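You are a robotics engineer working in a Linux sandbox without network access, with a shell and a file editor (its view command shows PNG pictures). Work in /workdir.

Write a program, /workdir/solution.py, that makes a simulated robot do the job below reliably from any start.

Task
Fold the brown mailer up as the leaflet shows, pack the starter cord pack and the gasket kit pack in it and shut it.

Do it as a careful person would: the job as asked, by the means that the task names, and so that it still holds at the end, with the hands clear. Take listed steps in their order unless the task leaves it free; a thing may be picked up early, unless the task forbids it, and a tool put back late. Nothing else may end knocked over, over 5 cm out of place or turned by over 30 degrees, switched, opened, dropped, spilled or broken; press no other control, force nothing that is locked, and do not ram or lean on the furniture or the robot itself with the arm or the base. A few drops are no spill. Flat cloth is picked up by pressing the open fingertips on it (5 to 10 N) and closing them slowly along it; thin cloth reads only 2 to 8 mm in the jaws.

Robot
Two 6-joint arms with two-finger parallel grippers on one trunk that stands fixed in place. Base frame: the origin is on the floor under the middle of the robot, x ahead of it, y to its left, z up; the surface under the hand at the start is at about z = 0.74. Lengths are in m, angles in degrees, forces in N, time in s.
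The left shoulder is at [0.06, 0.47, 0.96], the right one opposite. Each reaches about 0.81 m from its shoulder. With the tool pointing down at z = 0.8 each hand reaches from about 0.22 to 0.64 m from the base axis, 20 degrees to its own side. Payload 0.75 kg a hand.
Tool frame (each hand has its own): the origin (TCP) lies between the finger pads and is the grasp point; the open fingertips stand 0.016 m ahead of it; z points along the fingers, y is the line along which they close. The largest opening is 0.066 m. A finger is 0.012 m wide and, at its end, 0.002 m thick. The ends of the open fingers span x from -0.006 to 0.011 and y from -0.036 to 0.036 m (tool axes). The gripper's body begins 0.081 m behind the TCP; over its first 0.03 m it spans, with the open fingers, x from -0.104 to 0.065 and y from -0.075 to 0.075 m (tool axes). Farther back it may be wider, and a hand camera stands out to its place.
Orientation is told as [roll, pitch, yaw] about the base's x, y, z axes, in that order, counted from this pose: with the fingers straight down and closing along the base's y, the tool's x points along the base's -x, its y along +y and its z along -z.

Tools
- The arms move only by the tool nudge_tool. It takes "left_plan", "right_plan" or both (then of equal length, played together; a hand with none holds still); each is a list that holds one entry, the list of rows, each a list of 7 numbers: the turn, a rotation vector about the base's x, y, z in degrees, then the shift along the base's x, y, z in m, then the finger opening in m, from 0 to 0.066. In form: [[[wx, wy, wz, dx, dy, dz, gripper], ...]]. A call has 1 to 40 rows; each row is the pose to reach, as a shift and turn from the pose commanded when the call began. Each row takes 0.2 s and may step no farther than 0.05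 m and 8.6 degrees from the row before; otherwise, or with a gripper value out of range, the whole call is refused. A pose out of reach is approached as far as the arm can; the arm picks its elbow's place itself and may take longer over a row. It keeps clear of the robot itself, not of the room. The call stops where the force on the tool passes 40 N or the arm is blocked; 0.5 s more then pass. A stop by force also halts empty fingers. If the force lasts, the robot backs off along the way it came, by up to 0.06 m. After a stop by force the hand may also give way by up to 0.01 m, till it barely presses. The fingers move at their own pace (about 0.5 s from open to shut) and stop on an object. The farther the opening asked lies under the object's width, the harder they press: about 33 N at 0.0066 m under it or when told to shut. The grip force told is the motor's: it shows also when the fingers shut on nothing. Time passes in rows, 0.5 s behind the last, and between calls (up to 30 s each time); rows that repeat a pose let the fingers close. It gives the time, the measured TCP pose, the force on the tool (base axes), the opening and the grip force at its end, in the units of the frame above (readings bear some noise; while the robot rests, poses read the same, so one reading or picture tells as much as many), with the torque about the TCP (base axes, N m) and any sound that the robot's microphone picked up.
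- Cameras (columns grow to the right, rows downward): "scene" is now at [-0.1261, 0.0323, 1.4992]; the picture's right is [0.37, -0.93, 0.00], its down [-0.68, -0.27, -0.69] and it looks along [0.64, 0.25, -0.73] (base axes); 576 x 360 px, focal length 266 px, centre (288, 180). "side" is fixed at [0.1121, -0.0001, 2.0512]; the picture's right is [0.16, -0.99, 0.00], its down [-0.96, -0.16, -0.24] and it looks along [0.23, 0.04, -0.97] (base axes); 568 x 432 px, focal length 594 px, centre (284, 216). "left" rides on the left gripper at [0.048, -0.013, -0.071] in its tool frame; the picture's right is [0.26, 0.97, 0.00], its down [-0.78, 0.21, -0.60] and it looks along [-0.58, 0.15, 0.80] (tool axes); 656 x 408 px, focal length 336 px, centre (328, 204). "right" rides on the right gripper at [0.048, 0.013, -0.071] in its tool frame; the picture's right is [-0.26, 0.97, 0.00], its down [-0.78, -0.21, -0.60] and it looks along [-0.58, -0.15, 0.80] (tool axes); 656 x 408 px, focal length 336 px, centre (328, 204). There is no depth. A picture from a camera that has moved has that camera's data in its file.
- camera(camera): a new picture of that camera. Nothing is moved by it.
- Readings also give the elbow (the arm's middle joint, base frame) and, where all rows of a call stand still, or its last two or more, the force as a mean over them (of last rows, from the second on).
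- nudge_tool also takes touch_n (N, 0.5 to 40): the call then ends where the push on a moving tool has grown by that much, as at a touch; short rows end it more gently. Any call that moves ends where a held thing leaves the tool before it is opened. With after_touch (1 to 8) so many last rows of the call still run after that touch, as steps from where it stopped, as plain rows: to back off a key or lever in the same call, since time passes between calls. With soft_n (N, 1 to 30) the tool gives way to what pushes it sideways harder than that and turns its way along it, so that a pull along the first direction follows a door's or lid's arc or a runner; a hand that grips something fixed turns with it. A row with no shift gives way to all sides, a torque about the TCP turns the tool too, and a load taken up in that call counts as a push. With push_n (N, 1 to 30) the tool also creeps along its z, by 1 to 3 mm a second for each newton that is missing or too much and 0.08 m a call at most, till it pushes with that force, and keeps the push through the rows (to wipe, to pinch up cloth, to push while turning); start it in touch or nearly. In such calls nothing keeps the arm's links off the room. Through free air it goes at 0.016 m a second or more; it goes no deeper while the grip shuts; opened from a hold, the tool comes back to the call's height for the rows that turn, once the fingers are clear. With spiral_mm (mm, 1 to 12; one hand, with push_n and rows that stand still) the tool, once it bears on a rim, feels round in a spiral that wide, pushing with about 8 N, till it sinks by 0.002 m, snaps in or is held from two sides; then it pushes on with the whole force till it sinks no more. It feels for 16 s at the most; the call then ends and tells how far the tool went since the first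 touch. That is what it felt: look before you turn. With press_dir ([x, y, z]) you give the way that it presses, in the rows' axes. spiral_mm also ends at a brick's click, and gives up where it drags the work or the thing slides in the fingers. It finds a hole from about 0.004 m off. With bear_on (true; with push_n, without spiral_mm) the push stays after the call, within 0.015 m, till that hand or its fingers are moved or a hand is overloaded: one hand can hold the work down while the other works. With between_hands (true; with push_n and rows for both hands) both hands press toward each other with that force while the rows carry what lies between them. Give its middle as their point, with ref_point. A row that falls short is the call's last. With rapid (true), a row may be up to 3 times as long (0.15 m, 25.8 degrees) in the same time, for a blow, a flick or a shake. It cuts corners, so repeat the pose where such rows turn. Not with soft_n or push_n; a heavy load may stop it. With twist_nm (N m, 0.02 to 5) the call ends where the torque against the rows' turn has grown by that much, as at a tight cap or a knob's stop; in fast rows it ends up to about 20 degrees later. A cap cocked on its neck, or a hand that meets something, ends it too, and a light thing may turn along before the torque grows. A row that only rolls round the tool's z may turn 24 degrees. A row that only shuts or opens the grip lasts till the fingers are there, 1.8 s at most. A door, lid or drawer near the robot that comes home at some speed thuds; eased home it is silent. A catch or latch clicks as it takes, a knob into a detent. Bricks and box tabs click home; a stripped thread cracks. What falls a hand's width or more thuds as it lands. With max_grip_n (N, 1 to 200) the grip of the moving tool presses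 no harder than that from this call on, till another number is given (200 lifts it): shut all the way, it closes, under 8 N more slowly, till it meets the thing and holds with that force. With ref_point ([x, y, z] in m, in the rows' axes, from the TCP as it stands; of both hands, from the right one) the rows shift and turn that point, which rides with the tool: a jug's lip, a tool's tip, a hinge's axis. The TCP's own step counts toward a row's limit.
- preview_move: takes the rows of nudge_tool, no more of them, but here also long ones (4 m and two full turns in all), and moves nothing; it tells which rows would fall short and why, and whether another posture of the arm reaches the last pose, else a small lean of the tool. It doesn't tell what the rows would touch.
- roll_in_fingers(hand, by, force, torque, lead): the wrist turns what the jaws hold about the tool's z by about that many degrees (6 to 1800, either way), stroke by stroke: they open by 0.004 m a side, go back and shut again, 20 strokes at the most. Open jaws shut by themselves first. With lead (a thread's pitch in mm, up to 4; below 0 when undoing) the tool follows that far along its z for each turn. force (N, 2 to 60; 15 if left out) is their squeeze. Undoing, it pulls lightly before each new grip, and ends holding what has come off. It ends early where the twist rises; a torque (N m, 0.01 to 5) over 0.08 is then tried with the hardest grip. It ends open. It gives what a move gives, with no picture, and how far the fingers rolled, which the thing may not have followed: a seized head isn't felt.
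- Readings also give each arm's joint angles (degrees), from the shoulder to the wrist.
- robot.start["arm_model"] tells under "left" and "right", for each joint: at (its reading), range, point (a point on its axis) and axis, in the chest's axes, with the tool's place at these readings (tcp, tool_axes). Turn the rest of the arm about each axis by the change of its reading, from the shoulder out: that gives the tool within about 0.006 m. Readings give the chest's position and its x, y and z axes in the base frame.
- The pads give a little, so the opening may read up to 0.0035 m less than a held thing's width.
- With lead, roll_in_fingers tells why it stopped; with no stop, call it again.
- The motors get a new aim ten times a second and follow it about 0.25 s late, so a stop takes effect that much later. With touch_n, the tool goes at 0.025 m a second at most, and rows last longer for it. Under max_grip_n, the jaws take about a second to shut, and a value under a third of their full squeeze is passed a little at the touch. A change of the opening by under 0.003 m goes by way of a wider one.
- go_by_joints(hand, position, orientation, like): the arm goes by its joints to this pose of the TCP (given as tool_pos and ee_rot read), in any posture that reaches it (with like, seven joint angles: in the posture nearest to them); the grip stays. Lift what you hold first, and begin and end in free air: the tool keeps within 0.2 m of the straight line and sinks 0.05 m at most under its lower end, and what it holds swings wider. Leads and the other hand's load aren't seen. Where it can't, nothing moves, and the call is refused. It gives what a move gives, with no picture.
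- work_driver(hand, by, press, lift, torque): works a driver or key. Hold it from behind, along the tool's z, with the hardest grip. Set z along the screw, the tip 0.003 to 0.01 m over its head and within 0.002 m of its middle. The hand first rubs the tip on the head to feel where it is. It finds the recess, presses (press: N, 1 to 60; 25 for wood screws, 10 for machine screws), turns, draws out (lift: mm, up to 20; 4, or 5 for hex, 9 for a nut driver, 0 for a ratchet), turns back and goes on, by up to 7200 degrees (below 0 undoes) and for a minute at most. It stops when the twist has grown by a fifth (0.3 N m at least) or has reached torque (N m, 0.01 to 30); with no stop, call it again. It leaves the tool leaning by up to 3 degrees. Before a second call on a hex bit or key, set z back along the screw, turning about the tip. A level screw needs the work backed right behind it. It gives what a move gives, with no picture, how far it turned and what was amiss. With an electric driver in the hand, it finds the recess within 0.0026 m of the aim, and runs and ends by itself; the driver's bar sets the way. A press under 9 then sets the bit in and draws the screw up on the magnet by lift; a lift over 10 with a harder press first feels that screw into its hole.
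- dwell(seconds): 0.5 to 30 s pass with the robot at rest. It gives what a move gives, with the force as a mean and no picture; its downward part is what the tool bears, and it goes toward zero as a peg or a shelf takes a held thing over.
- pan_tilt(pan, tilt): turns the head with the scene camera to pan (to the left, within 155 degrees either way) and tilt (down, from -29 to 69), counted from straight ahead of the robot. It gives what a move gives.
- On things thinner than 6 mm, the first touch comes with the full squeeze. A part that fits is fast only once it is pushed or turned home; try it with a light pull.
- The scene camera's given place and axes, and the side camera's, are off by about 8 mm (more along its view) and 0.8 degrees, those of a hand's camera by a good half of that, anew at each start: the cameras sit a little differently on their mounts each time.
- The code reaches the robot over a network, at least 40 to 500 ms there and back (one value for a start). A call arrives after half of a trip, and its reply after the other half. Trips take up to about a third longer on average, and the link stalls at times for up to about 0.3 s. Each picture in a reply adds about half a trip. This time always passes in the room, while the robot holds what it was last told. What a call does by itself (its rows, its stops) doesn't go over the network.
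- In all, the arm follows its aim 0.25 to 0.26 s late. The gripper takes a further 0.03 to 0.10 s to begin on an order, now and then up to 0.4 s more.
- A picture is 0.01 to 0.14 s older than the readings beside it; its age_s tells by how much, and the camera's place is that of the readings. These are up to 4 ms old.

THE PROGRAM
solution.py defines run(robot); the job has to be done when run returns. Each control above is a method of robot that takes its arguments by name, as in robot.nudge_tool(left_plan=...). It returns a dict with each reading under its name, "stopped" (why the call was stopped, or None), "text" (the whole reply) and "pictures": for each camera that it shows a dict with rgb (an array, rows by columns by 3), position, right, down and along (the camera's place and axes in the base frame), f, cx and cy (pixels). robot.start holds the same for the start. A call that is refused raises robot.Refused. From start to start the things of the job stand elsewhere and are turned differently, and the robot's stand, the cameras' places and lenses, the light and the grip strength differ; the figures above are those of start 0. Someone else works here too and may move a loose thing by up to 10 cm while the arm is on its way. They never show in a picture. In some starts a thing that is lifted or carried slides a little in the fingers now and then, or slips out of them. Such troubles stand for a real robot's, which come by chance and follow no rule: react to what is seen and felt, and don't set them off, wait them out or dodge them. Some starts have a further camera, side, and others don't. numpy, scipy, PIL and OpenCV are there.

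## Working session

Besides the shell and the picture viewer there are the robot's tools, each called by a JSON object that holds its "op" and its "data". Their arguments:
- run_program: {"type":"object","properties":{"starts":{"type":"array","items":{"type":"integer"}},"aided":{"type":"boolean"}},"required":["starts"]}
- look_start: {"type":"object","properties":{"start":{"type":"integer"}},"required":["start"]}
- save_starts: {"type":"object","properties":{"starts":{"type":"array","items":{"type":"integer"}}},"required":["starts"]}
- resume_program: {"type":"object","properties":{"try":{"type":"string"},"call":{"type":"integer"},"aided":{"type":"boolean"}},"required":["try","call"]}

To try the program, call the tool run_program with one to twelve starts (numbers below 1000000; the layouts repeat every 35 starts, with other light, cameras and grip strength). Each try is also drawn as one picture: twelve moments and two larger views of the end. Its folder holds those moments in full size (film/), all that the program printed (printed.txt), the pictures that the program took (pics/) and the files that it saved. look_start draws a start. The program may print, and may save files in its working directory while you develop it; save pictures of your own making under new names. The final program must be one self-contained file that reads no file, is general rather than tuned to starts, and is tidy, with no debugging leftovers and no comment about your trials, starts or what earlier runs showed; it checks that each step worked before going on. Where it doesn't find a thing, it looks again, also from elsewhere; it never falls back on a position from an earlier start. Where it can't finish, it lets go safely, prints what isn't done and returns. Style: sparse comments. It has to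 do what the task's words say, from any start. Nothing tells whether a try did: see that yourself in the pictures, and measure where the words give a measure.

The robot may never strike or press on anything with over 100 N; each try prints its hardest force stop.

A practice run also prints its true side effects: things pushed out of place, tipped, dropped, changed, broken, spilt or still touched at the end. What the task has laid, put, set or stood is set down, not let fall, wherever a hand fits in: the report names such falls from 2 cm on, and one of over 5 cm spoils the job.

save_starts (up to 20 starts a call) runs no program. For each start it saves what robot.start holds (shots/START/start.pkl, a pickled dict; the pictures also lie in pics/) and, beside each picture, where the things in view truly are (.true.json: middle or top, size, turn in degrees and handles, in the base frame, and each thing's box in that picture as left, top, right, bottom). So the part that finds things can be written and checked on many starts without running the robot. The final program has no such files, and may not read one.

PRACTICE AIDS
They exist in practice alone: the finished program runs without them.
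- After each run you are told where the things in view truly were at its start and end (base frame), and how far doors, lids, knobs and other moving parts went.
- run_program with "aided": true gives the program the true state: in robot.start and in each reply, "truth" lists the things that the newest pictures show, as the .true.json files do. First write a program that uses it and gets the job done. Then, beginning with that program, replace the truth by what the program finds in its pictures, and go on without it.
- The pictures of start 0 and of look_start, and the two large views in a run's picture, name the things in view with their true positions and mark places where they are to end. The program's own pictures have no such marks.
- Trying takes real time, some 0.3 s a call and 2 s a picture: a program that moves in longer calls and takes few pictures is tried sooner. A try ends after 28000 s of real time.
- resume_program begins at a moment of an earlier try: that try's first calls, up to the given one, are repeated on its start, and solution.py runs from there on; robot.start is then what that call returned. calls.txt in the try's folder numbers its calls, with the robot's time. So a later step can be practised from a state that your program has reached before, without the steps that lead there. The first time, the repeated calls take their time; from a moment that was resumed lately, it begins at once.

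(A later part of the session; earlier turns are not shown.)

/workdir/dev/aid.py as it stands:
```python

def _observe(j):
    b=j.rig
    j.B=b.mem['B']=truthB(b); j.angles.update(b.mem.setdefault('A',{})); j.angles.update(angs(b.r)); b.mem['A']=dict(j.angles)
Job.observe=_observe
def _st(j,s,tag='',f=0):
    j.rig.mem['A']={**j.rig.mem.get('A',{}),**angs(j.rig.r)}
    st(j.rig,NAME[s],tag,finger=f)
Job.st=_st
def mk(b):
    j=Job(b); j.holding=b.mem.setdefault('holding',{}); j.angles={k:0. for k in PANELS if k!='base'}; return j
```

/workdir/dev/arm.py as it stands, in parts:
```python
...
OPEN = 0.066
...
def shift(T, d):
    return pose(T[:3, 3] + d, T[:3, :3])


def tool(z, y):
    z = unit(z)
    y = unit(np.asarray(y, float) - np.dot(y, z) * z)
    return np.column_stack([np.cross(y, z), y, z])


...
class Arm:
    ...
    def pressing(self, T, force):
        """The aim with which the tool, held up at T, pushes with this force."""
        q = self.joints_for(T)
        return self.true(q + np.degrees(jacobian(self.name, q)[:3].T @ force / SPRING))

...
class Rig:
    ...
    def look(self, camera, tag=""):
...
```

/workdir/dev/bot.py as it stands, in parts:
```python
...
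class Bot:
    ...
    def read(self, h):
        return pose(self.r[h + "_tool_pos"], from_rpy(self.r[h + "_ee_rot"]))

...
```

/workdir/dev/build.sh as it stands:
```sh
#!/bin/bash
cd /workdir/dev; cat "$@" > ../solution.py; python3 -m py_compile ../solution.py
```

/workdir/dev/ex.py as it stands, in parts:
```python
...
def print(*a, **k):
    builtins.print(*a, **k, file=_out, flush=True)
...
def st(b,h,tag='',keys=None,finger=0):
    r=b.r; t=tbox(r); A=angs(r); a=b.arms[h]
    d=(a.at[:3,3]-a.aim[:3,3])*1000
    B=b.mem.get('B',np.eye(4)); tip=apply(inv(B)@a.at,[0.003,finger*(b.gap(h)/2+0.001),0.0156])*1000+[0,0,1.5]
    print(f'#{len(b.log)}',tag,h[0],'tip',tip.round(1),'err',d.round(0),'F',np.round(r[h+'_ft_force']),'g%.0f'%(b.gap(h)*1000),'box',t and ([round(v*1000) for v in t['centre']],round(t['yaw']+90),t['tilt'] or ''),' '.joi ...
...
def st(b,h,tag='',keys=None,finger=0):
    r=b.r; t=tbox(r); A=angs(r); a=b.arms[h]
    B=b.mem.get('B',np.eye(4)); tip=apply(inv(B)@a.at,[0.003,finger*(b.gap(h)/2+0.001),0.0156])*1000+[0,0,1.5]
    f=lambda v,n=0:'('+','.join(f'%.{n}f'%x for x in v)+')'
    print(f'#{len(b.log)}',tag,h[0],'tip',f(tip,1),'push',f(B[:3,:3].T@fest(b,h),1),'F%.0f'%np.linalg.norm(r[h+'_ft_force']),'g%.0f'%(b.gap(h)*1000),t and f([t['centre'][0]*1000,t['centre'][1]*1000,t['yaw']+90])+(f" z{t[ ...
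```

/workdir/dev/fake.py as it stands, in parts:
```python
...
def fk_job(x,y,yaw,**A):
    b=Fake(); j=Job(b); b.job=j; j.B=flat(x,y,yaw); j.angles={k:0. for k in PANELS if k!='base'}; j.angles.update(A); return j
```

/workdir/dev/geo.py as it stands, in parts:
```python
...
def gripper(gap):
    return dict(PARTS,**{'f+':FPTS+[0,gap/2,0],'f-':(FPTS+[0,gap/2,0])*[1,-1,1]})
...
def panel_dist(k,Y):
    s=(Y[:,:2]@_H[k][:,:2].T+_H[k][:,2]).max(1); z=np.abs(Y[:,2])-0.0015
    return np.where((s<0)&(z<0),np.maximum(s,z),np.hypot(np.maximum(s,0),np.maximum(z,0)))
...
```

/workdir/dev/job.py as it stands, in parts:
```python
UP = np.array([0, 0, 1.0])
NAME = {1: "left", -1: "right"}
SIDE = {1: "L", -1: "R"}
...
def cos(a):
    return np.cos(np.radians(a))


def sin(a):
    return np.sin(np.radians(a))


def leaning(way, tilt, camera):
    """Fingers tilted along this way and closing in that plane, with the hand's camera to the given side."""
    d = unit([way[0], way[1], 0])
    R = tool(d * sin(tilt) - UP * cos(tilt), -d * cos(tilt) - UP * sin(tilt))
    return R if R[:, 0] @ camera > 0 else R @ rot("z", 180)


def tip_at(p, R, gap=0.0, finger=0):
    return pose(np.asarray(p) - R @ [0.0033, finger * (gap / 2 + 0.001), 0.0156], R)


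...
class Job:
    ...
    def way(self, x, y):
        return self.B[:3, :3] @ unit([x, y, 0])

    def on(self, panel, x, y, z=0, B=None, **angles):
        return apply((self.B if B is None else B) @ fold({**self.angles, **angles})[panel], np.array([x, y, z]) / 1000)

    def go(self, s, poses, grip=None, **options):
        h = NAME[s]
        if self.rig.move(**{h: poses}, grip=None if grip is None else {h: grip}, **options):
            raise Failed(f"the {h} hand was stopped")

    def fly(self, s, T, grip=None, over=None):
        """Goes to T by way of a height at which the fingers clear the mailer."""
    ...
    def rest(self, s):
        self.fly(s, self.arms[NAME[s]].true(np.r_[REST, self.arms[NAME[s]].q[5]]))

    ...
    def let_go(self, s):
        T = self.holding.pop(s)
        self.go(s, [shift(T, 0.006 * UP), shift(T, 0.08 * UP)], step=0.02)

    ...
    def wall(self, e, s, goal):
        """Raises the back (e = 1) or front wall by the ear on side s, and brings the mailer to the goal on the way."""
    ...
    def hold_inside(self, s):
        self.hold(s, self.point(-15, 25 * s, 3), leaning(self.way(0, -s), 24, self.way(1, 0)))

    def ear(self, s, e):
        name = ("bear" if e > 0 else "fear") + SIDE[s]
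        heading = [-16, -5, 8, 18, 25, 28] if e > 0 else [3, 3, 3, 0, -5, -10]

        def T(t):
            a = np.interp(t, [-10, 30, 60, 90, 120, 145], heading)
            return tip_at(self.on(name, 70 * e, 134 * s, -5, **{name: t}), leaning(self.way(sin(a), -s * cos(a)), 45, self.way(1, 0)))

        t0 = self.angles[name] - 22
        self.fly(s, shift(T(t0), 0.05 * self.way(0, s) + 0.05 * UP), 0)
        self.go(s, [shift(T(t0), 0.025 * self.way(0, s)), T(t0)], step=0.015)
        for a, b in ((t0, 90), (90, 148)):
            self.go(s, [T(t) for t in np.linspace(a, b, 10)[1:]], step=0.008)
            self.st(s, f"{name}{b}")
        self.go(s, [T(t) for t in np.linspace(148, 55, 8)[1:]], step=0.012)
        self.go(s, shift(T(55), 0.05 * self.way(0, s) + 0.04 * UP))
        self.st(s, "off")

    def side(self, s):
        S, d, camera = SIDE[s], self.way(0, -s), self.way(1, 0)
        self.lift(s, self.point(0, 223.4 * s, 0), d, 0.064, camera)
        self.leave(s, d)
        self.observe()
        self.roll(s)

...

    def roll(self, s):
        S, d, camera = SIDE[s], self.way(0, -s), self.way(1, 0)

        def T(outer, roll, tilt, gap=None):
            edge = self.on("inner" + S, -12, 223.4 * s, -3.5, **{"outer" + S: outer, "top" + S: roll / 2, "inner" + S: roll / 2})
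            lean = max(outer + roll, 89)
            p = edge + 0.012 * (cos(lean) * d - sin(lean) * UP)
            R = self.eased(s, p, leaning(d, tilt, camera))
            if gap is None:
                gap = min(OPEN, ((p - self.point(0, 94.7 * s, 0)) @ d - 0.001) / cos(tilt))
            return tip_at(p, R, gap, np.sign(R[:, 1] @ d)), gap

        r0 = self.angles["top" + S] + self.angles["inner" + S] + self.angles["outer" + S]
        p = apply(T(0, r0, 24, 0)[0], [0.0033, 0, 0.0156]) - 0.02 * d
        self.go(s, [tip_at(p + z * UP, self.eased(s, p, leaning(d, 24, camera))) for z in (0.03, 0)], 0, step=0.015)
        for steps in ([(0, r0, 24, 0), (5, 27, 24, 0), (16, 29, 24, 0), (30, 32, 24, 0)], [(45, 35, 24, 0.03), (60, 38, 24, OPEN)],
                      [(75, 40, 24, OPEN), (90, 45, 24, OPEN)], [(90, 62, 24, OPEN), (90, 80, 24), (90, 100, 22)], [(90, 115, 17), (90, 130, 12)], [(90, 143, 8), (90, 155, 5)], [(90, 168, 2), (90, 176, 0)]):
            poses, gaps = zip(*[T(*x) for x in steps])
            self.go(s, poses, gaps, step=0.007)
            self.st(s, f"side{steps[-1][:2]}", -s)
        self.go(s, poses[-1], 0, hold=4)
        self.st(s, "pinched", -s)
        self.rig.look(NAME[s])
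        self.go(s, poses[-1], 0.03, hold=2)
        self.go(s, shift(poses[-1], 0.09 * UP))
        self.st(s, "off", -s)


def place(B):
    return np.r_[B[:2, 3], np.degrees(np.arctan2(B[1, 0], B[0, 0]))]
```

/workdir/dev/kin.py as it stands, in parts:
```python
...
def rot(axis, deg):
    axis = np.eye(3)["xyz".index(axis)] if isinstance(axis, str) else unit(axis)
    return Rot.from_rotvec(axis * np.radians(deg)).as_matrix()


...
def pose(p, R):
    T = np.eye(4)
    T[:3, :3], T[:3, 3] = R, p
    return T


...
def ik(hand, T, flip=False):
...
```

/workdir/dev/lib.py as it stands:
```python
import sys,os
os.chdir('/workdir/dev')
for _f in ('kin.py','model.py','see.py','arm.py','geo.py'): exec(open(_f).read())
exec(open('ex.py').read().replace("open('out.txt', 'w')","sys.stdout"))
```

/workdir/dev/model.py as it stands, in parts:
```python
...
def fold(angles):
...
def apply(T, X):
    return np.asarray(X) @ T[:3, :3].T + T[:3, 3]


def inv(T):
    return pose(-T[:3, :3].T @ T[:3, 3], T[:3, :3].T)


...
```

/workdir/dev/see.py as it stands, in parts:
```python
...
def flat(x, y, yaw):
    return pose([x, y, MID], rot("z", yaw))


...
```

```bash
cd /workdir/dev
python3 - <<'E'
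s=open('job.py').read()
s=s.replace("for a, b in ((t0, 90), (90, 148)):","for a, b in ((t0, 90), (90, 174)):").replace("np.linspace(148, 55, 8)","np.linspace(174, 65, 8)").replace("shift(T(55), 0.05","shift(T(65), 0.05")
a=s.index("        for steps in ([(0, r0, 24, 0)"); b=s.index("def place(B)")
s=s[:a]+'''        def through(*steps):
            poses, gaps = zip(*[T(*x) for x in steps])
            self.go(s, poses, gaps, step=0.007)
            self.st(s, f"side{steps[-1][:2]}", -s)
            return poses[-1]

        through((0, r0, 24, 0), (5, 27, 24, 0), (16, 29, 24, 0), (30, 32, 24, 0), (45, 35, 24, 0.03), (60, 38, 24, OPEN), (75, 40, 24, OPEN), (90, 45, 24, OPEN))
        through((90, 62, 24, OPEN), (90, 80, 24), (90, 100, 22))
        if first:
            self.let_go(-s)
            self.st(s, "alone", -s)
            self.press_ears(-s)
        through((90, 115, 17), (90, 130, 12))
        through((90, 143, 8), (90, 155, 5))
        end = through((90, 168, 2), (90, 176, 0))
        self.go(s, end, 0, hold=4)
        self.st(s, "pinched", -s)
        self.go(s, end, min(OPEN, self.rig.gap(NAME[s]) + 0.02), hold=2)
        self.go(s, shift(end, 0.09 * UP))
        self.let_go(-s)
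        self.st(s, "off", -s)

    def press_ears(self, s):
        """Holds the front and back walls upright by bearing down on both ears of one side."""
        arm, d = self.arms[NAME[s]], self.way(0, -s)
        z, x = d * cos(20) - UP * sin(20), -d * sin(20) - UP * cos(20)
        R = tool(z, np.cross(z, x))

        def T(t, force=0):
            walls = {k: self.angles[k] + t * (92 - self.angles[k]) for k in ("front", "back")}
            a, b = (self.on(ear + SIDE[s], 106.5 * e, 132 * s, **walls) for e, ear in ((-1, "fear"), (1, "bear")))
            return arm.pressing(pose((a + b) / 2 - R @ [0.0146, 0, -0.0044], R), -force * UP), min(OPEN, np.linalg.norm(b - a) - 0.008)

        start, gap = T(0)
        self.fly(s, shift(start, 0.04 * UP - 0.03 * d), gap)
        self.go(s, [shift(start, 0.015 * UP), start, T(0, 5)[0]], step=0.008)
        self.st(s, "on ears")
        poses, gaps = zip(*[T(t, 5 + 5 * t) for t in np.linspace(0, 1, 7)[1:]])
        self.go(s, poses, gaps, hold=2)
        self.st(s, "upright")
        self.holding[s] = T(1)[0]


'''+s[b:]
s=s.replace("def side(self, s):","def side(self, s, first):").replace("self.roll(s)","self.roll(s, first)").replace("def roll(self, s):","def roll(self, s, first):")
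open('job.py','w').write(s)
E
cat > t28.py <<'E'
from fake import *
for yaw in (-9,5):
    print('yaw',yaw)
    j=fk_job(.36,0.0,yaw,front=75,back=72); j.rig.box=True; j.rig.skip=('base','innerL','topL','outerL','fearL','fearR','bearL','bearR')
    j.ceiling=.11
    j.hold_inside(1); j.ear(-1,1); j.ear(-1,-1); j.let_go(1); j.rest(1); j.hold_inside(-1); j.ear(1,1); j.ear(1,-1)
    j.angles.update(fearL=88,fearR=88,bearL=88,bearR=88,innerL=5,topL=7,back=68,front=70)
    j.side(1,True)
E
python3 t28.py
```

```text
yaw -9
bearR90  l:q3>89 q4 -0..32 q5 35..63 q6 -164..35 r:q3>104 q4 -0..145 q5 21..63 q6 35..149 | r:body/wingR:-1 r:f+/outerR:9 l:d405/front:9 r:f-/outerR:11 r:body/table:14
bearR174  r:q3>111 q4 152..176 q5 13..20 q6 93..107 | r:cam/wingR:-1 r:f-/back:4 r:f+/back:4 r:d405/front:10 r:f-/lid:17
off  r:q3>113 q4 110..175 q5 14..28 q6 93..128 | r:cam/wingR:8 r:d405/front:14 r:f-/back:15 r:f+/back:15 r:f+/outerR:21
fearR90  r:q3>124 q4 98..145 q5 25..37 q6 98..142 | r:d405/plate:0 r:f+/outerR:9 r:f-/outerR:11 r:body/table:15 r:f+/topR:16
fearR174  r:q3>115 q4 98..111 q5 28..30 q6 126..135 | r:f+/front:1 r:f-/front:2 r:body/topR:20 r:body/innerR:20 r:body/outerR:20
off  r:q3>115 q4 98..123 q5 28..30 q6 117..135 | r:f+/front:13 r:f-/front:13 r:f+/outerR:20 r:d405/plate:21 r:f-/outerR:21
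bearL90  l:q3>76 q4 -0..95 q5 30..72 q6 -163..153 r:q3>94 q4 0..98 q5 25..62 q6 -139..139 | l:body/wingL:-1 r:d405/front:8 l:body/table:14 r:f+/front:16 r:body/front:17
bearL174  l:q3>103 q4 99..110 q5 20..28 q6 138..146 | l:cam/wingL:-1 l:f+/back:4 l:f-/back:4 l:d405/front:10 l:f+/lid:17
off  l:q3>106 q4 73..110 q5 20..42 q6 138..146 | l:cam/wingL:8 l:d405/front:14 l:f+/back:15 l:f-/back:15
fearL90  l:q3>111 q4 68..98 q5 39..44 q6 116..153 | l:body/table:15
fearL174  l:q3>104 q4 71..77 q5 41..45 q6 141..144 | l:f-/front:1 l:f+/front:2 l:body/front:21 l:body/table:23
off  l:q3>104 q4 71..83 q5 40..45 q6 135..144 | l:f-/front:13 l:f+/front:13
pushed  l:q3>103 q4 -0..68 q5 39..62 q6 -161..147 | 
lifted  l:q3>100 q4 10..12 q5 39..47 q6 -159..-154 | 
side(90, 45)  l:q3>100 q4 10..44 q5 34..50 q6 -169..-155 | 
side(90, 100)  l:q3>96 q4 27..30 q5 41..43 q6 -165..-162 | 
alone  r:q3>95 q4 19..25 q5 26..35 q6 -138..-131 | r:body/other:18
on ears  r:q3>94 q4 18..130 q5 37..56 q6 -164..-130 | r:f+/front:3 r:body/wingR:21 r:f-/other:24
upright  r:q3>124 q4 129..130 q5 55..55 q6 -166..-164 | r:cam/innerR:6 r:cam/table:9 r:cam/topR:15 r:cam/outerR:21 r:body/wingR:22
side(90, 130)  l:q3>91 q4 13..20 q5 43..46 q6 -155..-148 | 
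side(90, 155)  l:q3>87 q4 5..8 q5 48..50 q6 -144..-141 | 
side(90, 176)  l:q3>85 q4 -0..2 q5 53..54 q6 -139..-137 | 
pinched  l:q3>85 q4 -0..-0 q5 54..54 q6 -137..-137 | 
off  l:q3>82 q4 -0..-0 q5 54..66 q6 -137..-137 r:q3>123 q4 124..130 q5 50..57 q6 -165..-153 | r:body/wingR:21
yaw 5
bearR90  l:q3>94 q4 -0..28 q5 27..63 q6 -145..35 r:q3>83 q4 -0..104 q5 27..67 q6 35..153 | r:body/wingR:-1 l:d405/front:9 r:f+/outerR:9 r:f-/outerR:11 r:body/table:14
bearR174  r:q3>105 q4 108..121 q5 17..25 q6 131..139 | r:cam/wingR:-1 r:f-/back:4 r:f+/back:4 r:d405/front:10 r:f-/lid:17
off  r:q3>108 q4 79..121 q5 17..38 q6 131..144 | r:cam/wingR:8 r:d405/front:14 r:f-/back:15 r:f+/back:15 r:f+/outerR:21
fearR90  r:q3>115 q4 73..108 q5 37..40 q6 112..152 | r:f+/outerR:9 r:f-/outerR:11 r:d405/plate:14 r:body/table:15 r:f+/topR:16
fearR174  r:q3>107 q4 76..83 q5 38..41 q6 139..142 | r:f+/front:1 r:f-/front:2 r:body/topR:20 r:body/innerR:20 r:body/outerR:20
off  r:q3>107 q4 76..90 q5 37..41 q6 132..142 | r:f+/front:13 r:f-/front:13 r:f+/outerR:20 r:f-/outerR:21 r:body/topR:23
bearL90  l:q3>94 q4 -0..132 q5 22..62 q6 -145..150 r:q3>91 q4 0..73 q5 33..62 q6 -159..146 | l:body/wingL:-1 r:d405/front:9 l:body/table:14 r:f+/front:14 r:body/front:15
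bearL174  l:q3>110 q4 138..159 q5 13..21 q6 105..116 | l:cam/wingL:-1 l:f+/back:4 l:f-/back:4 l:d405/front:10 l:f+/lid:17
off  l:q3>112 q4 100..159 q5 14..30 q6 105..134 | l:cam/wingL:8 l:d405/front:14 l:f+/back:15 l:f-/back:15
fearL90  l:q3>122 q4 89..134 q5 29..37 q6 101..146 | l:d405/plate:0 l:body/table:15
fearL174  l:q3>113 q4 91..102 q5 31..33 q6 131..138 | l:f-/front:1 l:f+/front:2 l:body/front:21 l:body/table:23
off  l:q3>113 q4 91..113 q5 31..33 q6 122..138 | l:f-/front:13 l:f+/front:13
pushed  l:q3>108 q4 -0..89 q5 31..62 q6 -143..142 | 
lifted  l:q3>108 q4 8..11 q5 31..41 q6 -140..-135 | 
side(90, 45)  l:q3>107 q4 8..65 q5 21..44 q6 -163..-136 | 
side(90, 100)  l:q3>103 q4 24..26 q5 32..34 q6 -146..-144 | 
alone  r:q3>91 q4 25..31 q5 33..42 q6 -158..-151 | r:body/other:18
on ears  r:q3>91 q4 24..104 q5 44..61 q6 -151..-147 | r:f+/front:11 r:body/wingR:21 r:f-/other:24
upright  r:q3>111 q4 104..104 q5 58..59 q6 -153..-151 | r:cam/innerR:6 r:cam/table:9 r:cam/topR:13 r:cam/outerR:19 r:body/wingR:22
side(90, 130)  l:q3>95 q4 10..16 q5 36..41 q6 -136..-130 | 
side(90, 155)  l:q3>91 q4 4..6 q5 45..48 q6 -126..-124 | 
side(90, 176)  l:q3>88 q4 -0..1 q5 50..53 q6 -122..-121 | 
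pinched  l:q3>88 q4 -0..-0 q5 53..53 q6 -121..-121 | 
off  l:q3>85 q4 -0..-0 q5 53..65 q6 -121..-121 r:q3>111 q4 99..105 q5 58..60 q6 -152..-141 | r:body/wingR:21
```

```bash
cd /workdir/dev; cat > t30.py <<'E'
from fake import *
G=gripper(0); G['f']=np.vstack([G.pop('f+'),G.pop('f-')]); G['f']=G['f'][G['f'][:,2]<-0.005]
G={k:v[::(3 if k=='f' else 2)] for k,v in G.items()}
ALL=np.vstack(list(G.values())); ISF=np.concatenate([[k=='f']*len(v) for k,v in G.items()])
def score(T,A,panels,Bs,h='left',qmin=22):
    # T in box frame
    X=apply(T,ALL); F=fold(A); sc={}
    sc['table']=(X[~ISF,2].min()-0.0015)
    for k in panels:
        d=panel_dist(k,apply(inv(F[k]),X)); sc[k]=min(d[~ISF].min(),d[ISF].min()+0.008)
    for B in Bs:
        q=ik(h,B@T)
        if q is None: return -1,'unreach'
        W=apply(B,X)
        sc['plate']=min(sc.get('plate',1),np.hypot(np.maximum(W[:,0]-0.17,0),np.maximum(abs(W[:,2]-0.823)-0.012,0)).min())
        sc['q']=min(sc.get('q',1),0.012+0.001*min(q[4]-qmin,(160-abs(q[3]))/2,(160-abs(q[5]))/2))
    k=min(sc,key=sc.get); return sc[k],k
if __name__=='__main__':
  Bs=[flat(.375,0,y) for y in (-5,5)]
  for e,name in ((1,'bearL'),(-1,'fearL')):
    for t in (-20,45,100,140,172):
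        A=dict(front=76,back=75); A['back' if e>0 else 'front']=np.interp(t,[90,172],[75,65]); A[name]=t
        p=apply(fold(A)[name],np.array([72*e,134,-5])/1000); res=[]
        for tilt in (25,35,45,55):
          for a in range(-30,61,15):
            for roll in range(0,360,30):
                R=leaning([sin(a),-cos(a)],tilt,[1,0,0])@rot('z',roll)
                v,k=score(tip_at(p,R),A,[name,'front','back','lid','wingL','outerL']+(['bearL'] if e<0 else []),Bs); res.append((round(v*1000),tilt,a,roll,k))
        res.sort(reverse=True); print(name,t,' '.join(f'{r[0]}:({r[1]},{r[2]},{r[3]}){r[4]}' for r in res[:9]))
E
time python3 t30.py
```

```text
bearL -20 10:(45,30,240)bearL 9:(45,30,270)bearL 9:(45,30,210)bearL 9:(45,30,150)wingL 9:(45,30,0)bearL 8:(45,30,180)wingL 8:(45,30,30)bearL 8:(45,15,240)bearL 8:(45,15,0)wingL
bearL 45 17:(55,-30,270)bearL 16:(55,0,270)bearL 16:(55,-15,270)bearL 15:(55,0,240)bearL 15:(55,-15,240)wingL 14:(55,15,240)bearL 13:(45,15,180)bearL 13:(45,15,0)bearL 13:(45,0,180)bearL
bearL 100 20:(55,15,240)wingL 18:(45,0,60)wingL 16:(55,60,300)front 14:(35,0,60)bearL 13:(55,15,210)table 13:(55,15,180)table 13:(55,15,0)table 13:(55,0,180)table 13:(55,0,0)table
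bearL 140 18:(55,15,240)wingL 16:(25,60,270)bearL 16:(25,60,30)q 15:(25,60,300)bearL 15:(25,60,210)bearL 15:(25,60,180)front 15:(25,60,90)q 15:(25,60,60)bearL 14:(25,60,240)bearL
bearL 172 18:(25,60,330)q 18:(25,60,30)bearL 17:(25,60,180)bearL 15:(25,60,0)front 15:(25,45,30)q 15:(25,45,0)q 14:(25,60,300)lid 14:(25,60,270)lid 11:(25,45,60)front
fearL -20 11:(45,-30,30)fearL 10:(45,-30,210)fearL 9:(45,-15,30)fearL 9:(45,-30,270)fearL 9:(45,-30,240)fearL 9:(45,-30,150)fearL 9:(45,-30,0)fearL 8:(45,15,240)fearL 8:(45,-15,210)fearL
fearL 45 16:(55,15,240)fearL 16:(55,-15,270)fearL 16:(55,-30,270)fearL 15:(55,0,240)fearL 15:(55,-15,240)fearL 15:(55,-30,240)fearL 13:(45,60,120)fearL 13:(45,15,180)fearL 13:(45,15,90)fearL
fearL 100 21:(55,0,240)table 19:(55,15,240)fearL 19:(55,-15,240)bearL 19:(45,0,120)fearL 19:(45,0,30)fearL 19:(45,-15,30)fearL 19:(45,-15,0)fearL 18:(45,0,270)fearL 18:(45,0,90)fearL
fearL 140 18:(45,-15,120)wingL 18:(45,-15,0)fearL 17:(35,-15,300)fearL 17:(35,-15,120)fearL 17:(35,-30,300)wingL 16:(55,0,270)q 16:(55,0,240)fearL 16:(45,0,240)fearL 16:(45,0,150)fearL
fearL 172 17:(45,-30,0)fearL 16:(35,-30,270)fearL 16:(35,-30,240)fearL 16:(35,-30,90)fearL 16:(35,-30,60)fearL 15:(45,-30,300)q 15:(35,-30,300)fearL 15:(35,-30,210)fearL 15:(25,-30,240)fearL
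real	0m32.976s
user	0m30.906s
sys	0m0.163s
```

```bash
cd /workdir/dev; python3 - <<'E'
s=open('job.py').read()
s=s.replace('''        heading = [-16, -5, 8, 18, 25, 28] if e > 0 else [3, 3, 3, 0, -5, -10]
''','''        headings, tilts = ([18, 15, 20, 40, 52], [45, 45, 42, 32, 25]) if e > 0 else ([-12, -5, -5, -18, -28], [45] * 5)
''')
s=s.replace('''            a = np.interp(t, [-10, 30, 60, 90, 120, 145], heading)
            return tip_at(self.on(name, 70 * e, 134 * s, -5, **{name: t}), leaning(self.way(sin(a), -s * cos(a)), 45, self.way(1, 0)))''',
'''            a, tilt = (np.interp(t, [-20, 45, 100, 140, 172], v) for v in (headings, tilts))
            return tip_at(self.on(name, 72 * e, 134 * s, -5, **{name: t}), leaning(self.way(sin(a), -s * cos(a)), tilt, self.way(cos(a), s * sin(a))))''')
s=s.replace('''        self.fly(s, shift(T(t0), 0.05 * self.way(0, s) + 0.05 * UP), 0)
''','''        self.fly(s, shift(T(t0), 0.06 * self.way(0, s) + 0.05 * UP), 0)
        self.st(s, "near")
''')
s=s.replace("z, x = d * cos(20) - UP * sin(20), -d * sin(20) - UP * cos(20)","z, x = d * cos(25) - UP * sin(25), -d * sin(25) - UP * cos(25)")
open('job.py','w').write(s)
E
sed -i 's/for yaw in (-9,5)/for yaw in (-5,5)/; s/fk_job(.36/fk_job(.375/' t28.py; python3 t28.py | grep -vE "^side|^pinch|^lifted"
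```

```text
yaw -5
near  l:q3>88 q4 -0..31 q5 35..63 q6 -159..35 r:q3>108 q4 -0..96 q5 29..63 q6 35..153 | l:d405/front:9 l:f-/front:14 l:body/front:15 l:f+/front:15
bearR90  r:q3>113 q4 103..121 q5 18..29 q6 126..133 | r:body/wingR:5 r:f+/outerR:11 r:f-/outerR:13 r:body/innerR:14 r:body/table:16
bearR174  r:q3>90 q4 -21..120 q5 3..27 q6 -102..155 | r:d405/other:1 r:body/lid:2 r:f-/back:4 r:f+/back:5 r:cam/wingR:6
off  r:q3>96 q4 -21..121 q5 3..25 q6 -103..141 | r:d405/other:2 r:f-/back:15 r:cam/wingR:16 r:f+/back:16 r:body/front:17
near  r:q3>128 q4 78..92 q5 24..42 q6 125..150 | r:d405/plate:22
fearR90  r:q3>117 q4 92..101 q5 34..39 q6 115..135 | r:d405/plate:9 r:f+/outerR:11 r:f-/outerR:13 r:f+/topR:17 r:body/table:17
fearR174  r:q3>101 q4 69..92 q5 33..46 q6 136..145 | r:f-/front:4 r:f+/front:4 r:body/outerR:22 r:body/topR:22 r:body/innerR:22
off  r:q3>103 q4 72..95 q5 34..43 q6 131..145 | r:f-/front:15 r:f+/front:15 r:f+/outerR:22 r:f-/outerR:23 r:body/outerR:25
near  l:q3>88 q4 -0..76 q5 35..62 q6 -159..160 r:q3>91 q4 -0..78 q5 29..62 q6 -146..145 | r:d405/front:8 r:f+/front:15 r:body/front:16 r:f-/front:16 r:f+/outerR:23
bearL90  l:q3>102 q4 81..94 q5 25..35 q6 140..147 | l:body/wingL:5 l:body/table:16
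bearL174  l:q3>88 q4 -7..93 q5 10..26 q6 -158..173 | l:d405/other:1 l:body/lid:2 l:f+/back:4 l:f-/back:5 l:cam/wingL:6
off  l:q3>94 q4 -3..94 q5 10..33 q6 -158..162 | l:d405/other:6 l:f+/back:15 l:cam/wingL:16 l:f-/back:16 l:body/front:17
near  l:q3>118 q4 63..75 q5 34..52 q6 131..157 | 
fearL90  l:q3>109 q4 73..80 q5 42..47 q6 123..141 | l:body/table:17
fearL174  l:q3>94 q4 60..76 q5 41..55 q6 142..146 | l:f+/front:4 l:f-/front:4 l:cam/wingL:25
off  l:q3>95 q4 61..77 q5 42..52 q6 138..146 | l:f+/front:15 l:f-/front:15
pushed  l:q3>103 q4 -0..64 q5 38..62 q6 -157..147 | 
alone  r:q3>91 q4 21..27 q5 30..38 q6 -145..-138 | r:body/other:18
on ears  r:q3>91 q4 20..116 q5 40..51 q6 -154..-137 | r:f+/front:11 r:body/wingR:20 r:f-/other:24
upright  r:q3>118 q4 116..116 q5 48..49 q6 -156..-154 | r:cam/innerR:13 r:cam/table:16 r:cam/topR:20 r:body/wingR:21
off  l:q3>80 q4 -0..-0 q5 55..67 q6 -134..-134 r:q3>117 q4 108..117 q5 46..51 q6 -155..-141 | r:body/wingR:20
yaw 5
near  l:q3>91 q4 -0..28 q5 29..63 q6 -146..35 r:q3>108 q4 0..76 q5 37..63 q6 35..160 | l:d405/front:8 l:f-/front:15 l:body/front:16 l:f+/front:16
bearR90  r:q3>102 q4 81..94 q5 25..35 q6 140..147 | r:body/wingR:5 r:f+/outerR:11 r:f-/outerR:13 r:body/innerR:14 r:body/table:16
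bearR174  r:q3>88 q4 -7..93 q5 10..26 q6 -158..173 | r:d405/other:1 r:body/lid:2 r:f-/back:4 r:f+/back:5 r:cam/wingR:6
off  r:q3>94 q4 -3..94 q5 10..33 q6 -158..162 | r:d405/other:2 r:f-/back:15 r:cam/wingR:16 r:f+/back:16 r:body/front:17
near  r:q3>118 q4 63..75 q5 34..52 q6 131..157 | 
fearR90  r:q3>109 q4 73..80 q5 42..47 q6 123..141 | r:f+/outerR:11 r:f-/outerR:13 r:f+/topR:17 r:body/table:17 r:f+/innerR:20
fearR174  r:q3>94 q4 60..76 q5 41..55 q6 142..146 | r:f-/front:4 r:f+/front:4 r:body/outerR:22 r:body/topR:22 r:body/innerR:22
off  r:q3>95 q4 61..77 q5 42..52 q6 138..146 | r:f-/front:15 r:f+/front:15 r:f+/outerR:22 r:f-/outerR:23 r:body/outerR:25
near  l:q3>91 q4 -0..96 q5 29..62 q6 -145..153 r:q3>88 q4 -0..64 q5 35..62 q6 -159..147 | r:d405/front:9 r:f+/front:14 r:body/front:15 r:f-/front:15 r:f+/outerR:24
bearL90  l:q3>113 q4 103..121 q5 18..29 q6 126..133 | l:body/wingL:5 l:body/table:16
bearL174  l:q3>90 q4 -21..120 q5 3..27 q6 -102..155 | l:d405/other:1 l:body/lid:2 l:f+/back:4 l:f-/back:5 l:cam/wingL:6
off  l:q3>96 q4 -21..121 q5 3..25 q6 -103..141 | l:d405/other:4 l:f+/back:15 l:cam/wingL:16 l:f-/back:16 l:body/front:17
near  l:q3>128 q4 78..92 q5 24..42 q6 125..150 | l:d405/plate:22
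fearL90  l:q3>117 q4 92..101 q5 34..39 q6 115..135 | l:d405/plate:9 l:body/table:17
fearL174  l:q3>101 q4 69..92 q5 33..46 q6 136..145 | l:f+/front:4 l:f-/front:4 l:cam/wingL:25
off  l:q3>103 q4 72..95 q5 34..43 q6 131..145 | l:f+/front:15 l:f-/front:15
pushed  l:q3>108 q4 -0..78 q5 32..62 q6 -144..145 | 
alone  r:q3>88 q4 25..30 q5 35..44 q6 -159..-152 | r:body/other:18
on ears  r:q3>88 q4 24..98 q5 45..57 q6 -151..-140 | r:f+/front:19 r:body/wingR:20 r:f-/other:24
upright  r:q3>108 q4 98..98 q5 53..54 q6 -146..-145 | r:cam/innerR:13 r:cam/table:16 r:cam/topR:18 r:body/wingR:21 r:cam/outerR:24
off  l:q3>82 q4 -0..-0 q5 54..66 q6 -122..-122 r:q3>108 q4 92..99 q5 54..55 q6 -146..-133 | r:body/wingR:20
```

```bash
cd /workdir/dev; cat > t31.py <<'E'
from t30 import *
for yaws in ((-5,5),(-15,-5)):
  Bs=[flat(.38,0,y) for y in yaws]; print(yaws)
  for e,name in ((1,'bearL'),):
    for t,u in ((-20,134),(100,134),(145,134),(162,134),(162,124)):
        A=dict(front=76,back=75); A['back' if e>0 else 'front']=np.interp(t,[90,172],[75,65]); A[name]=t
        p=apply(fold(A)[name],np.array([70*e,u,-5])/1000); res=[]
        for tilt in (40,45,50,55,60):
          for a in range(0,50,8):
            for roll in (-40,-20,0,20,40,160,180,200,240):
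                R=leaning([sin(a),-cos(a)],tilt,[1,0,0])@rot('z',roll)
                v,k=score(tip_at(p,R),A,[name,'front','back','lid','wingL','outerL'],Bs,qmin=20); res.append((round(v*1000),tilt,a,roll,k))
        res.sort(reverse=True); print(name,t,u,' '.join(f'{r[0]}:({r[1]},{r[2]},{r[3]}){r[4]}' for r in res[:7]))
E
time python3 t31.py
```

```text
(-5, 5)
bearL -20 134 11:(50,32,240)table 11:(50,24,240)bearL 10:(45,32,240)bearL 10:(45,32,40)bearL 10:(45,32,0)bearL 10:(45,32,-20)bearL 9:(50,16,240)bearL
bearL 100 134 21:(50,16,180)q 21:(50,16,0)q 21:(50,8,180)table 20:(50,16,40)table 19:(55,16,240)table 19:(50,8,40)wingL 19:(50,8,0)wingL
bearL 145 134 17:(55,16,240)table 16:(55,24,240)q 16:(50,16,240)wingL 15:(50,24,180)q 15:(50,24,160)table 15:(50,24,40)q 15:(50,24,20)q
bearL 162 134 14:(55,24,240)table 13:(50,24,240)q 13:(50,24,40)wingL 13:(50,24,-20)table 12:(55,16,240)wingL 11:(50,24,160)table 11:(50,24,20)table
bearL 162 124 14:(50,24,180)table 13:(50,24,240)wingL 13:(45,16,160)wingL 12:(55,24,240)table 12:(50,24,-20)table 12:(50,16,-20)table 11:(50,24,0)wingL
(-15, -5)
bearL -20 134 11:(50,48,240)table 11:(50,40,240)table 11:(50,32,240)table 11:(50,24,240)bearL 10:(45,40,240)q 10:(45,40,180)wingL 10:(45,40,40)q
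bearL 100 134 21:(50,24,200)table 21:(50,24,180)q 21:(50,24,0)q 21:(50,16,180)table 21:(50,16,0)table 21:(50,8,180)table 20:(50,24,40)table
bearL 145 134 18:(50,24,240)q 18:(50,24,180)q 18:(50,24,40)q 18:(45,16,160)bearL 17:(55,32,240)table 17:(55,24,240)table 17:(55,16,240)table
bearL 162 134 16:(50,24,240)wingL 14:(55,32,240)table 14:(55,24,240)table 13:(50,32,240)q 13:(50,32,180)q 13:(50,32,-20)q 13:(50,24,40)wingL
bearL 162 124 14:(50,32,240)q 14:(50,32,180)q 14:(50,24,180)table 14:(45,24,160)q 13:(50,32,40)table 13:(50,24,240)wingL 13:(45,16,160)wingL
real	0m28.467s
user	0m26.981s
sys	0m0.271s
```

```bash
cd /workdir/dev; python3 - <<'E'
s=open('job.py').read()
s=s.replace("([18, 15, 20, 40, 52], [45, 45, 42, 32, 25]) if e > 0 else ([-12, -5, -5, -18, -28], [45] * 5)","([22, 20, 18, 20, 24], [45, 47, 50, 50, 49]) if e > 0 else ([-12, -5, -5, -14, -24], [45, 47, 50, 50, 49])")
s=s.replace("tilt, self.way(cos(a), s * sin(a))))","tilt, self.way(-1, 0)))").replace("self.on(name, 72 * e","self.on(name, 70 * e").replace("(90, 174)","(90, 166)").replace("linspace(174,","linspace(166,")
open('job.py','w').write(s)
E
python3 t28.py | grep -E "^yaw|ear|^off"
```

```text
yaw -5
near  l:q3>88 q4 -0..31 q5 35..63 q6 -159..35 r:q3>122 q4 15..102 q5 27..57 q6 -43..25 | l:d405/front:9 l:f-/front:14 l:body/front:15 l:f+/front:15
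bearR90  r:q3>114 q4 110..134 q5 24..28 q6 -66..-50 | r:body/wingR:6 r:f-/outerR:9 r:f+/outerR:11 r:body/innerR:12 r:body/table:14
bearR166  r:q3>110 q4 135..140 q5 21..28 q6 -66..-63 | r:d405/wingR:4 r:f+/back:10 r:f-/back:10 r:body/outerR:14 r:body/topR:14
off  r:q3>112 q4 119..138 q5 23..29 q6 -66..-57 | r:d405/wingR:9 r:body/outerR:16 r:body/topR:16 r:body/innerR:16 r:body/table:19
near  r:q3>130 q4 77..108 q5 26..42 q6 -54..-42 | 
fearR90  r:q3>117 q4 93..100 q5 38..40 q6 -64..-52 | r:f-/outerR:9 r:f+/outerR:11 r:d405/wingR:11 r:f-/topR:15 r:body/table:15
fearR166  r:q3>103 q4 79..99 q5 38..45 q6 -52..-42 | r:d405/wingR:-1 r:d405/lid:-1 r:d405/back:6 r:f+/front:10 r:f-/front:10
off  r:q3>106 q4 84..99 q5 38..43 q6 -54..-43 | r:d405/wingR:-1 r:d405/lid:-1 r:d405/back:14 r:body/outerR:15 r:body/topR:15
near  l:q3>88 q4 -0..79 q5 35..62 q6 -159..-19 r:q3>91 q4 20..82 q5 29..42 q6 -146..-40 | r:d405/front:8 r:f+/front:15 r:body/front:16 r:f-/front:16 r:f+/outerR:23
bearL90  l:q3>103 q4 85..108 q5 29..33 q6 -51..-34 | l:body/wingL:6 l:body/table:14
bearL166  l:q3>103 q4 109..111 q5 25..32 q6 -51..-45 | l:d405/wingL:3 l:f-/back:10 l:f+/back:10 l:body/table:17 l:f-/lid:20
off  l:q3>106 q4 94..111 q5 27..35 q6 -51..-43 | l:d405/wingL:8 l:body/table:19 l:f+/back:20 l:f-/back:20 l:cam/front:24
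near  l:q3>120 q4 63..86 q5 35..52 q6 -49..-33 | 
fearL90  l:q3>108 q4 73..81 q5 44..47 q6 -56..-44 | l:d405/wingL:11 l:body/table:15
fearL166  l:q3>95 q4 67..81 q5 45..54 q6 -44..-39 | l:d405/wingL:-1 l:d405/lid:-1 l:d405/back:6 l:f-/front:10 l:f+/front:10
off  l:q3>98 q4 71..81 q5 45..51 q6 -46..-39 | l:d405/wingL:-1 l:d405/lid:0 l:d405/back:14 l:body/table:18 l:f+/front:19
on ears  r:q3>91 q4 20..116 q5 40..51 q6 -154..-137 | r:f+/front:11 r:body/wingR:20 r:f-/other:24
off  l:q3>80 q4 -0..-0 q5 55..67 q6 -134..-134 r:q3>117 q4 108..117 q5 46..51 q6 -155..-141 | r:body/wingR:20
yaw 5
near  l:q3>91 q4 -0..28 q5 29..63 q6 -146..35 r:q3>109 q4 10..79 q5 35..59 q6 -29..28 | l:d405/front:8 l:f-/front:15 l:body/front:16 l:f+/front:16
bearR90  r:q3>103 q4 85..108 q5 29..33 q6 -51..-34 | r:body/wingR:6 r:f-/outerR:9 r:f+/outerR:11 r:body/innerR:12 r:body/table:14
bearR166  r:q3>103 q4 109..111 q5 25..32 q6 -51..-45 | r:d405/wingR:4 r:f+/back:10 r:f-/back:10 r:body/outerR:14 r:body/topR:14
off  r:q3>106 q4 94..111 q5 27..35 q6 -51..-43 | r:d405/wingR:9 r:body/outerR:16 r:body/topR:16 r:body/innerR:16 r:body/table:19
near  r:q3>120 q4 63..86 q5 35..52 q6 -49..-33 | 
fearR90  r:q3>108 q4 73..81 q5 44..47 q6 -56..-44 | r:f-/outerR:9 r:f+/outerR:11 r:d405/wingR:11 r:f-/topR:15 r:body/table:15
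fearR166  r:q3>95 q4 67..81 q5 45..54 q6 -44..-39 | r:d405/wingR:-1 r:d405/lid:-1 r:d405/back:6 r:f+/front:10 r:f-/front:10
off  r:q3>98 q4 71..81 q5 45..51 q6 -46..-39 | r:d405/wingR:-1 r:d405/lid:-1 r:d405/back:14 r:body/outerR:15 r:body/topR:15
near  l:q3>91 q4 -0..102 q5 27..62 q6 -145..-27 r:q3>88 q4 0..68 q5 35..62 q6 -159..-36 | r:d405/front:9 r:f+/front:14 r:body/front:15 r:f-/front:15 r:f+/outerR:24
bearL90  l:q3>114 q4 110..134 q5 24..28 q6 -66..-50 | l:body/wingL:6 l:body/table:14
bearL166  l:q3>110 q4 135..140 q5 21..28 q6 -66..-63 | l:d405/wingL:3 l:f-/back:10 l:f+/back:10 l:body/table:17 l:f-/lid:20
off  l:q3>112 q4 119..138 q5 23..29 q6 -66..-57 | l:d405/wingL:8 l:body/table:19 l:f+/back:20 l:f-/back:20 l:cam/front:24
near  l:q3>130 q4 77..108 q5 26..42 q6 -54..-42 | 
fearL90  l:q3>117 q4 93..100 q5 38..40 q6 -64..-52 | l:d405/wingL:11 l:body/table:15
fearL166  l:q3>103 q4 79..99 q5 38..45 q6 -52..-42 | l:d405/wingL:-1 l:d405/lid:-1 l:d405/back:6 l:f-/front:10 l:f+/front:10
off  l:q3>106 q4 84..99 q5 38..43 q6 -54..-43 | l:d405/wingL:-1 l:d405/lid:0 l:d405/back:14 l:body/table:18 l:f+/front:19
on ears  r:q3>88 q4 24..98 q5 45..57 q6 -151..-140 | r:f+/front:19 r:body/wingR:20 r:f-/other:24
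off  l:q3>82 q4 -0..-0 q5 54..66 q6 -122..-122 r:q3>108 q4 92..99 q5 54..55 q6 -146..-133 | r:body/wingR:20
```

```bash
cd /workdir/dev; sed -i 's/tilt, self.way(-1, 0)))$/tilt, self.way(1, 0)))/; s/\[-12, -5, -5, -14, -24\]/[-3, 0, -3, -14, -24]/' job.py; grep -n "self.way(1, 0)))" job.py; python3 t28.py | grep -E "^yaw|ear" | head -9
cat > e18.py <<'E'
def go(b,robot):
    j=mk(b); j.ceiling=.11; b.look('side'); j.observe()
    j.hold_inside(1); j.observe()
    j.ear(-1,1); j.observe(); j.ear(-1,-1); j.observe()
    j.let_go(1); j.rest(1); j.hold_inside(-1); b.look('side'); j.observe()
    j.ear(1,1); j.observe(); j.ear(1,-1); j.observe()
    j.side(1,True); j.rest(-1); j.hold_inside(1); b.look('side'); j.observe()
    j.side(-1,False)
E
cat > e19.py <<'E'
def go(b,robot):
    j=mk(b); j.observe()
    j.wall(-1,-1,np.array([0.33,0.02,35.])); j.observe()
    j.wall(1,1,np.array([0.40,-0.01,9.])); b.look('side'); j.observe(); j.st(1,'walls')
    j.hold_inside(1); j.observe()
    j.ear(-1,1); j.observe(); j.ear(-1,-1); j.observe()
    j.let_go(1); j.rest(1); j.hold_inside(-1); b.look('side'); j.observe()
    j.ear(1,1); j.observe(); j.ear(1,-1); j.observe()
    j.side(1,True); j.rest(-1); j.hold_inside(1); b.look('side'); j.observe()
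    j.side(-1,False)
E
echo "29 9" > resume.txt; ./build.sh kin.py model.py see.py arm.py ex.py job.py aid.py e19.py
```

```text
156:        self.hold(s, self.point(0, 118 * s, 3), leaning(self.way(0, -s), 35, self.way(1, 0)))
159:        self.hold(s, self.point(-15, 25 * s, 3), leaning(self.way(0, -s), 24, self.way(1, 0)))
167:            return tip_at(self.on(name, 70 * e, 134 * s, -5, **{name: t}), leaning(self.way(sin(a), -s * cos(a)), tilt, self.way(1, 0)))
yaw -5
near  l:q3>88 q4 -0..31 q5 35..63 q6 -159..35 r:q3>108 q4 0..103 q5 26..63 q6 35..152 | l:d405/front:9 l:f-/front:14 l:body/front:15 l:f+/front:15
bearR90  r:q3>115 q4 112..136 q5 24..28 q6 113..129 | r:body/wingR:6 r:f+/outerR:9 r:f-/outerR:11 r:body/innerR:11 r:body/table:14
bearR166  r:q3>110 q4 136..142 q5 21..28 q6 113..115 | r:cam/wingR:-1 r:d405/front:6 r:f-/back:10 r:f+/back:10 r:body/outerR:14
near  r:q3>131 q4 89..110 q5 26..36 q6 120..136 | r:d405/plate:18
fearR90  r:q3>120 q4 104..118 q5 35..37 q6 108..124 | r:d405/plate:0 r:f+/outerR:9 r:f-/outerR:11 r:body/table:15 r:f+/topR:16
fearR166  r:q3>105 q4 80..104 q5 37..45 q6 125..137 | r:f-/front:10 r:f+/front:10 r:body/outerR:13 r:body/topR:13 r:body/innerR:13
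near  l:q3>88 q4 -0..81 q5 34..62 q6 -159..160 r:q3>91 q4 -0..88 q5 29..62 q6 -146..138 | r:d405/front:8 r:f+/front:15 r:body/front:16 r:f-/front:16 r:f+/outerR:23
bearL90  l:q3>104 q4 87..110 q5 29..32 q6 128..145 | l:body/wingL:6 l:body/table:14
```

{"op": "resume_program", "data": {"try": "029_start4", "call": 9, "aided": true}}

```text
start 4: the program ran to its end; ended at 157 s after 52 calls; force stops 0; side effects: mailer is still touched; picture: runs/040_start4/film.png
truly, at the start (base frame, m): brown mailer middle [0.304, -0.021, 0.741], turned -88.0 degrees; starter cord pack middle [0.364, 0.355, 0.749], turned -8.0 degrees; brown mailer inside top [0.308, -0.021, 0.743], turned -88.0 degrees; gasket kit pack middle [0.498, -0.245, 0.749], turned 27.0 degrees; brown mailer left back ear middle [0.386, 0.097, 0.741], turned to 0.0 degrees (shut 90.0, open 0.0); brown mailer left inner wall middle [0.296, 0.173, 0.741], turned to 0.0 degrees (shut 90.0, open 0.0); brown mailer left wall top middle [0.297, 0.139, 0.741], turned to 0.0 degrees (shut 90.0, open 0.0); brown mailer left outer wall middle [0.299, 0.104, 0.741], turned to -0.0 degrees (shut 90.0, open 0.0); brown mailer left lid wing middle [0.474, 0.091, 0.741], turned to 0.0 degrees (shut 90.0, open 0.0); brown mailer right outer wall middle [0.309, -0.146, 0.741], turned to -0.0 degrees (shut 90.0, open 0.0); brown mailer right front ear middle [0.222, -0.14, 0.741], turned to -0.0 degrees (shut 90.0, open 0.0); brown mailer left front ear middle [0.213, 0.09, 0.741], turned to -0.0 degrees (shut 90.0, open 0.0); brown mailer front wall middle [0.217, -0.025, 0.741], turned to 0.0 degrees (shut 90.0, open 0.0); brown mailer back wall middle [0.392, -0.017, 0.741], turned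 to -0.0 degrees (shut 90.0, open 0.0); brown mailer right wall top middle [0.311, -0.181, 0.741], turned to 0.0 degrees (shut 90.0, open 0.0); brown mailer right back ear middle [0.396, -0.132, 0.741], turned to 0.0 degrees (shut 90.0, open 0.0)
truly, at the end (base frame, m): brown mailer middle [0.364, 0.01, 0.741], turned -95.0 degrees; starter cord pack middle [0.364, 0.355, 0.749], turned -8.0 degrees; brown mailer inside top [0.368, 0.009, 0.743], turned -95.0 degrees; gasket kit pack middle [0.498, -0.245, 0.749], turned 27.0 degrees; brown mailer front wall middle [0.3, 0.015, 0.772], turned to 76.3 degrees (shut 90.0, open 0.0); brown mailer right front ear middle [0.291, -0.1, 0.771], turned to -0.5 degrees (shut 90.0, open 0.0); brown mailer right inner wall middle [0.347, -0.184, 0.742], turned to 0.3 degrees (shut 90.0, open 0.0); brown mailer right wall top middle [0.35, -0.15, 0.742], turned to 0.3 degrees (shut 90.0, open 0.0); brown mailer back wall middle [0.433, 0.004, 0.771], turned to 66.7 degrees (shut 90.0, open 0.0); brown mailer left front ear middle [0.309, 0.13, 0.77], turned to -3.4 degrees (shut 90.0, open 0.0); brown mailer left outer wall middle [0.374, 0.134, 0.742], turned to 0.2 degrees (shut 90.0, open 0.0); brown mailer right outer wall middle [0.353, -0.115, 0.741], turned to 0.0 degrees (shut 90.0, open 0.0); brown mailer left back ear middle [0.44, 0.118, 0.77], turned to 4.1 degrees (shut 90.0, open 0.0); brown mailer left wall top middle [0.377, 0.169, 0.742], turned to 1.0 degrees (shut 90.0, open 0.0); brown mailer right back ear middle [0.401, -0.086, 0.779], turned to 84.4 degrees (shut 90.0, open 0.0); brown mailer lid middle [0.466, 0.001, 0.85], turned to 0.3 degrees (shut 90.0, open 0.0)
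truly, parts that move: brown mailer left back ear turns from 90 (shut) to 0 (open) degrees: 0 at the start, -21.2 to 48.5 on the way, 4.1 at the end; brown mailer left inner wall turns from 90 (shut) to 0 (open) degrees: 0 at the start, 0 to 1 on the way, 0.9 at the end; brown mailer left wall top turns from 90 (shut) to 0 (open) degrees: 0 at the start, 0 to 2.6 on the way, 1 at the end; brown mailer left outer wall turns from 90 (shut) to 0 (open) degrees: -0 at the start, -0 to 0.4 on the way, 0.2 at the end; brown mailer left lid wing turns from 90 (shut) to 0 (open) degrees: 0 at the start, 0 to 0.1 on the way, 0.1 at the end; brown mailer right outer wall turns from 90 (shut) to 0 (open) degrees: -0 at the start, -0 to 1.4 on the way, 0 at the end; brown mailer right front ear turns from 90 (shut) to 0 (open) degrees: -0 at the start, -24.2 to 49.4 on the way, -0.5 at the end; brown mailer left front ear turns from 90 (shut) to 0 (open) degrees: -0 at the start, -13.3 to -0 on the way, -3.4 at the end
```

```bash
cat $(ls -d /workdir/runs/* | tail -1)/out.txt | sed -n '16,200p'
```

```text
#46 return l tip (125.3,32.2,33.8) push (-0.2,-0.0,-0.1) F11 g2 (370,5,-8) z752 t4 back=108 bearL=4 fearL=-4 front=76 innerL=1 topL=3 wingR=1 
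#48 off l tip (137.3,76.6,67.6) push (-0.5,5.0,5.0) F12 g40 (364,7,-5) back=74 bearL=4 fearL=-4 front=76 innerL=1 topL=1 wingR=1 
#50 walls l tip (-22.8,222.1,213.5) push (-0.8,0.1,1.7) F7 g40 (364,7,-5) bearL=4 bearR=-1 fearL=-4 innerL=1 topL=1 wingR=1 
#54 near r tip (79.3,-188.6,55.8) push (-0.5,-1.5,2.7) F3 g0 (364,8,-5) back=74 bearL=4 bearR=-1 fearL=-4 front=76 topL=1 wingR=1 
#56 bearR90 r tip (17.6,-97.4,25.2) push (1.6,3.5,-1.9) F11 g0 (364,9,-5) back=74 bearL=4 bearR=82 fearL=-4 front=76 topL=1 wingR=1 
#57 bearR166 r tip (44.6,-49.9,18.1) push (2.2,3.5,-2.3) F12 g0 (364,9,-5) back=67 bearL=4 bearR=164 fearL=-4 front=76 topL=1 wingR=1 
#59 off r tip (23.9,-161.1,65.7) push (-1.8,-3.3,2.1) F11 g0 (364,9,-5) back=67 bearL=4 bearR=84 fearL=-4 front=76 topL=1 wingR=1 
#60 near r tip (-84.5,-188.7,58.9) push (2.1,0.4,-0.2) F5 g0 (364,9,-5) back=67 bearL=4 bearR=84 fearL=-4 front=76 topL=1 
STOP right hand out of reach, approached as far as the arm can: row 4 (row 4: the arm would meet the robot's body; short by 0.004 m and 0.0 degrees)
Traceback (most recent call last):
  File "solution.py", line 533, in run
    try: go(b,robot)
         ~~^^^^^^^^^
  File "solution.py", line 822, in go
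    j.ear(-1,1); j.observe(); j.ear(-1,-1); j.observe()
                              ~~~~~^^^^^^^
  File "solution.py", line 726, in ear
    self.go(s, [shift(T(t0), 0.025 * self.way(0, s)), T(t0)], step=0.015)
    ~~~~~~~^^^^^^^^^^^^^^^^^^^^^^^^^^^^^^^^^^^^^^^^^^^^^^^^^^^^^^^^^^^^^^
  File "solution.py", line 603, in go
    raise Failed(f"the {h} hand was stopped")
<run_path>.Failed: the right hand was stopped
```

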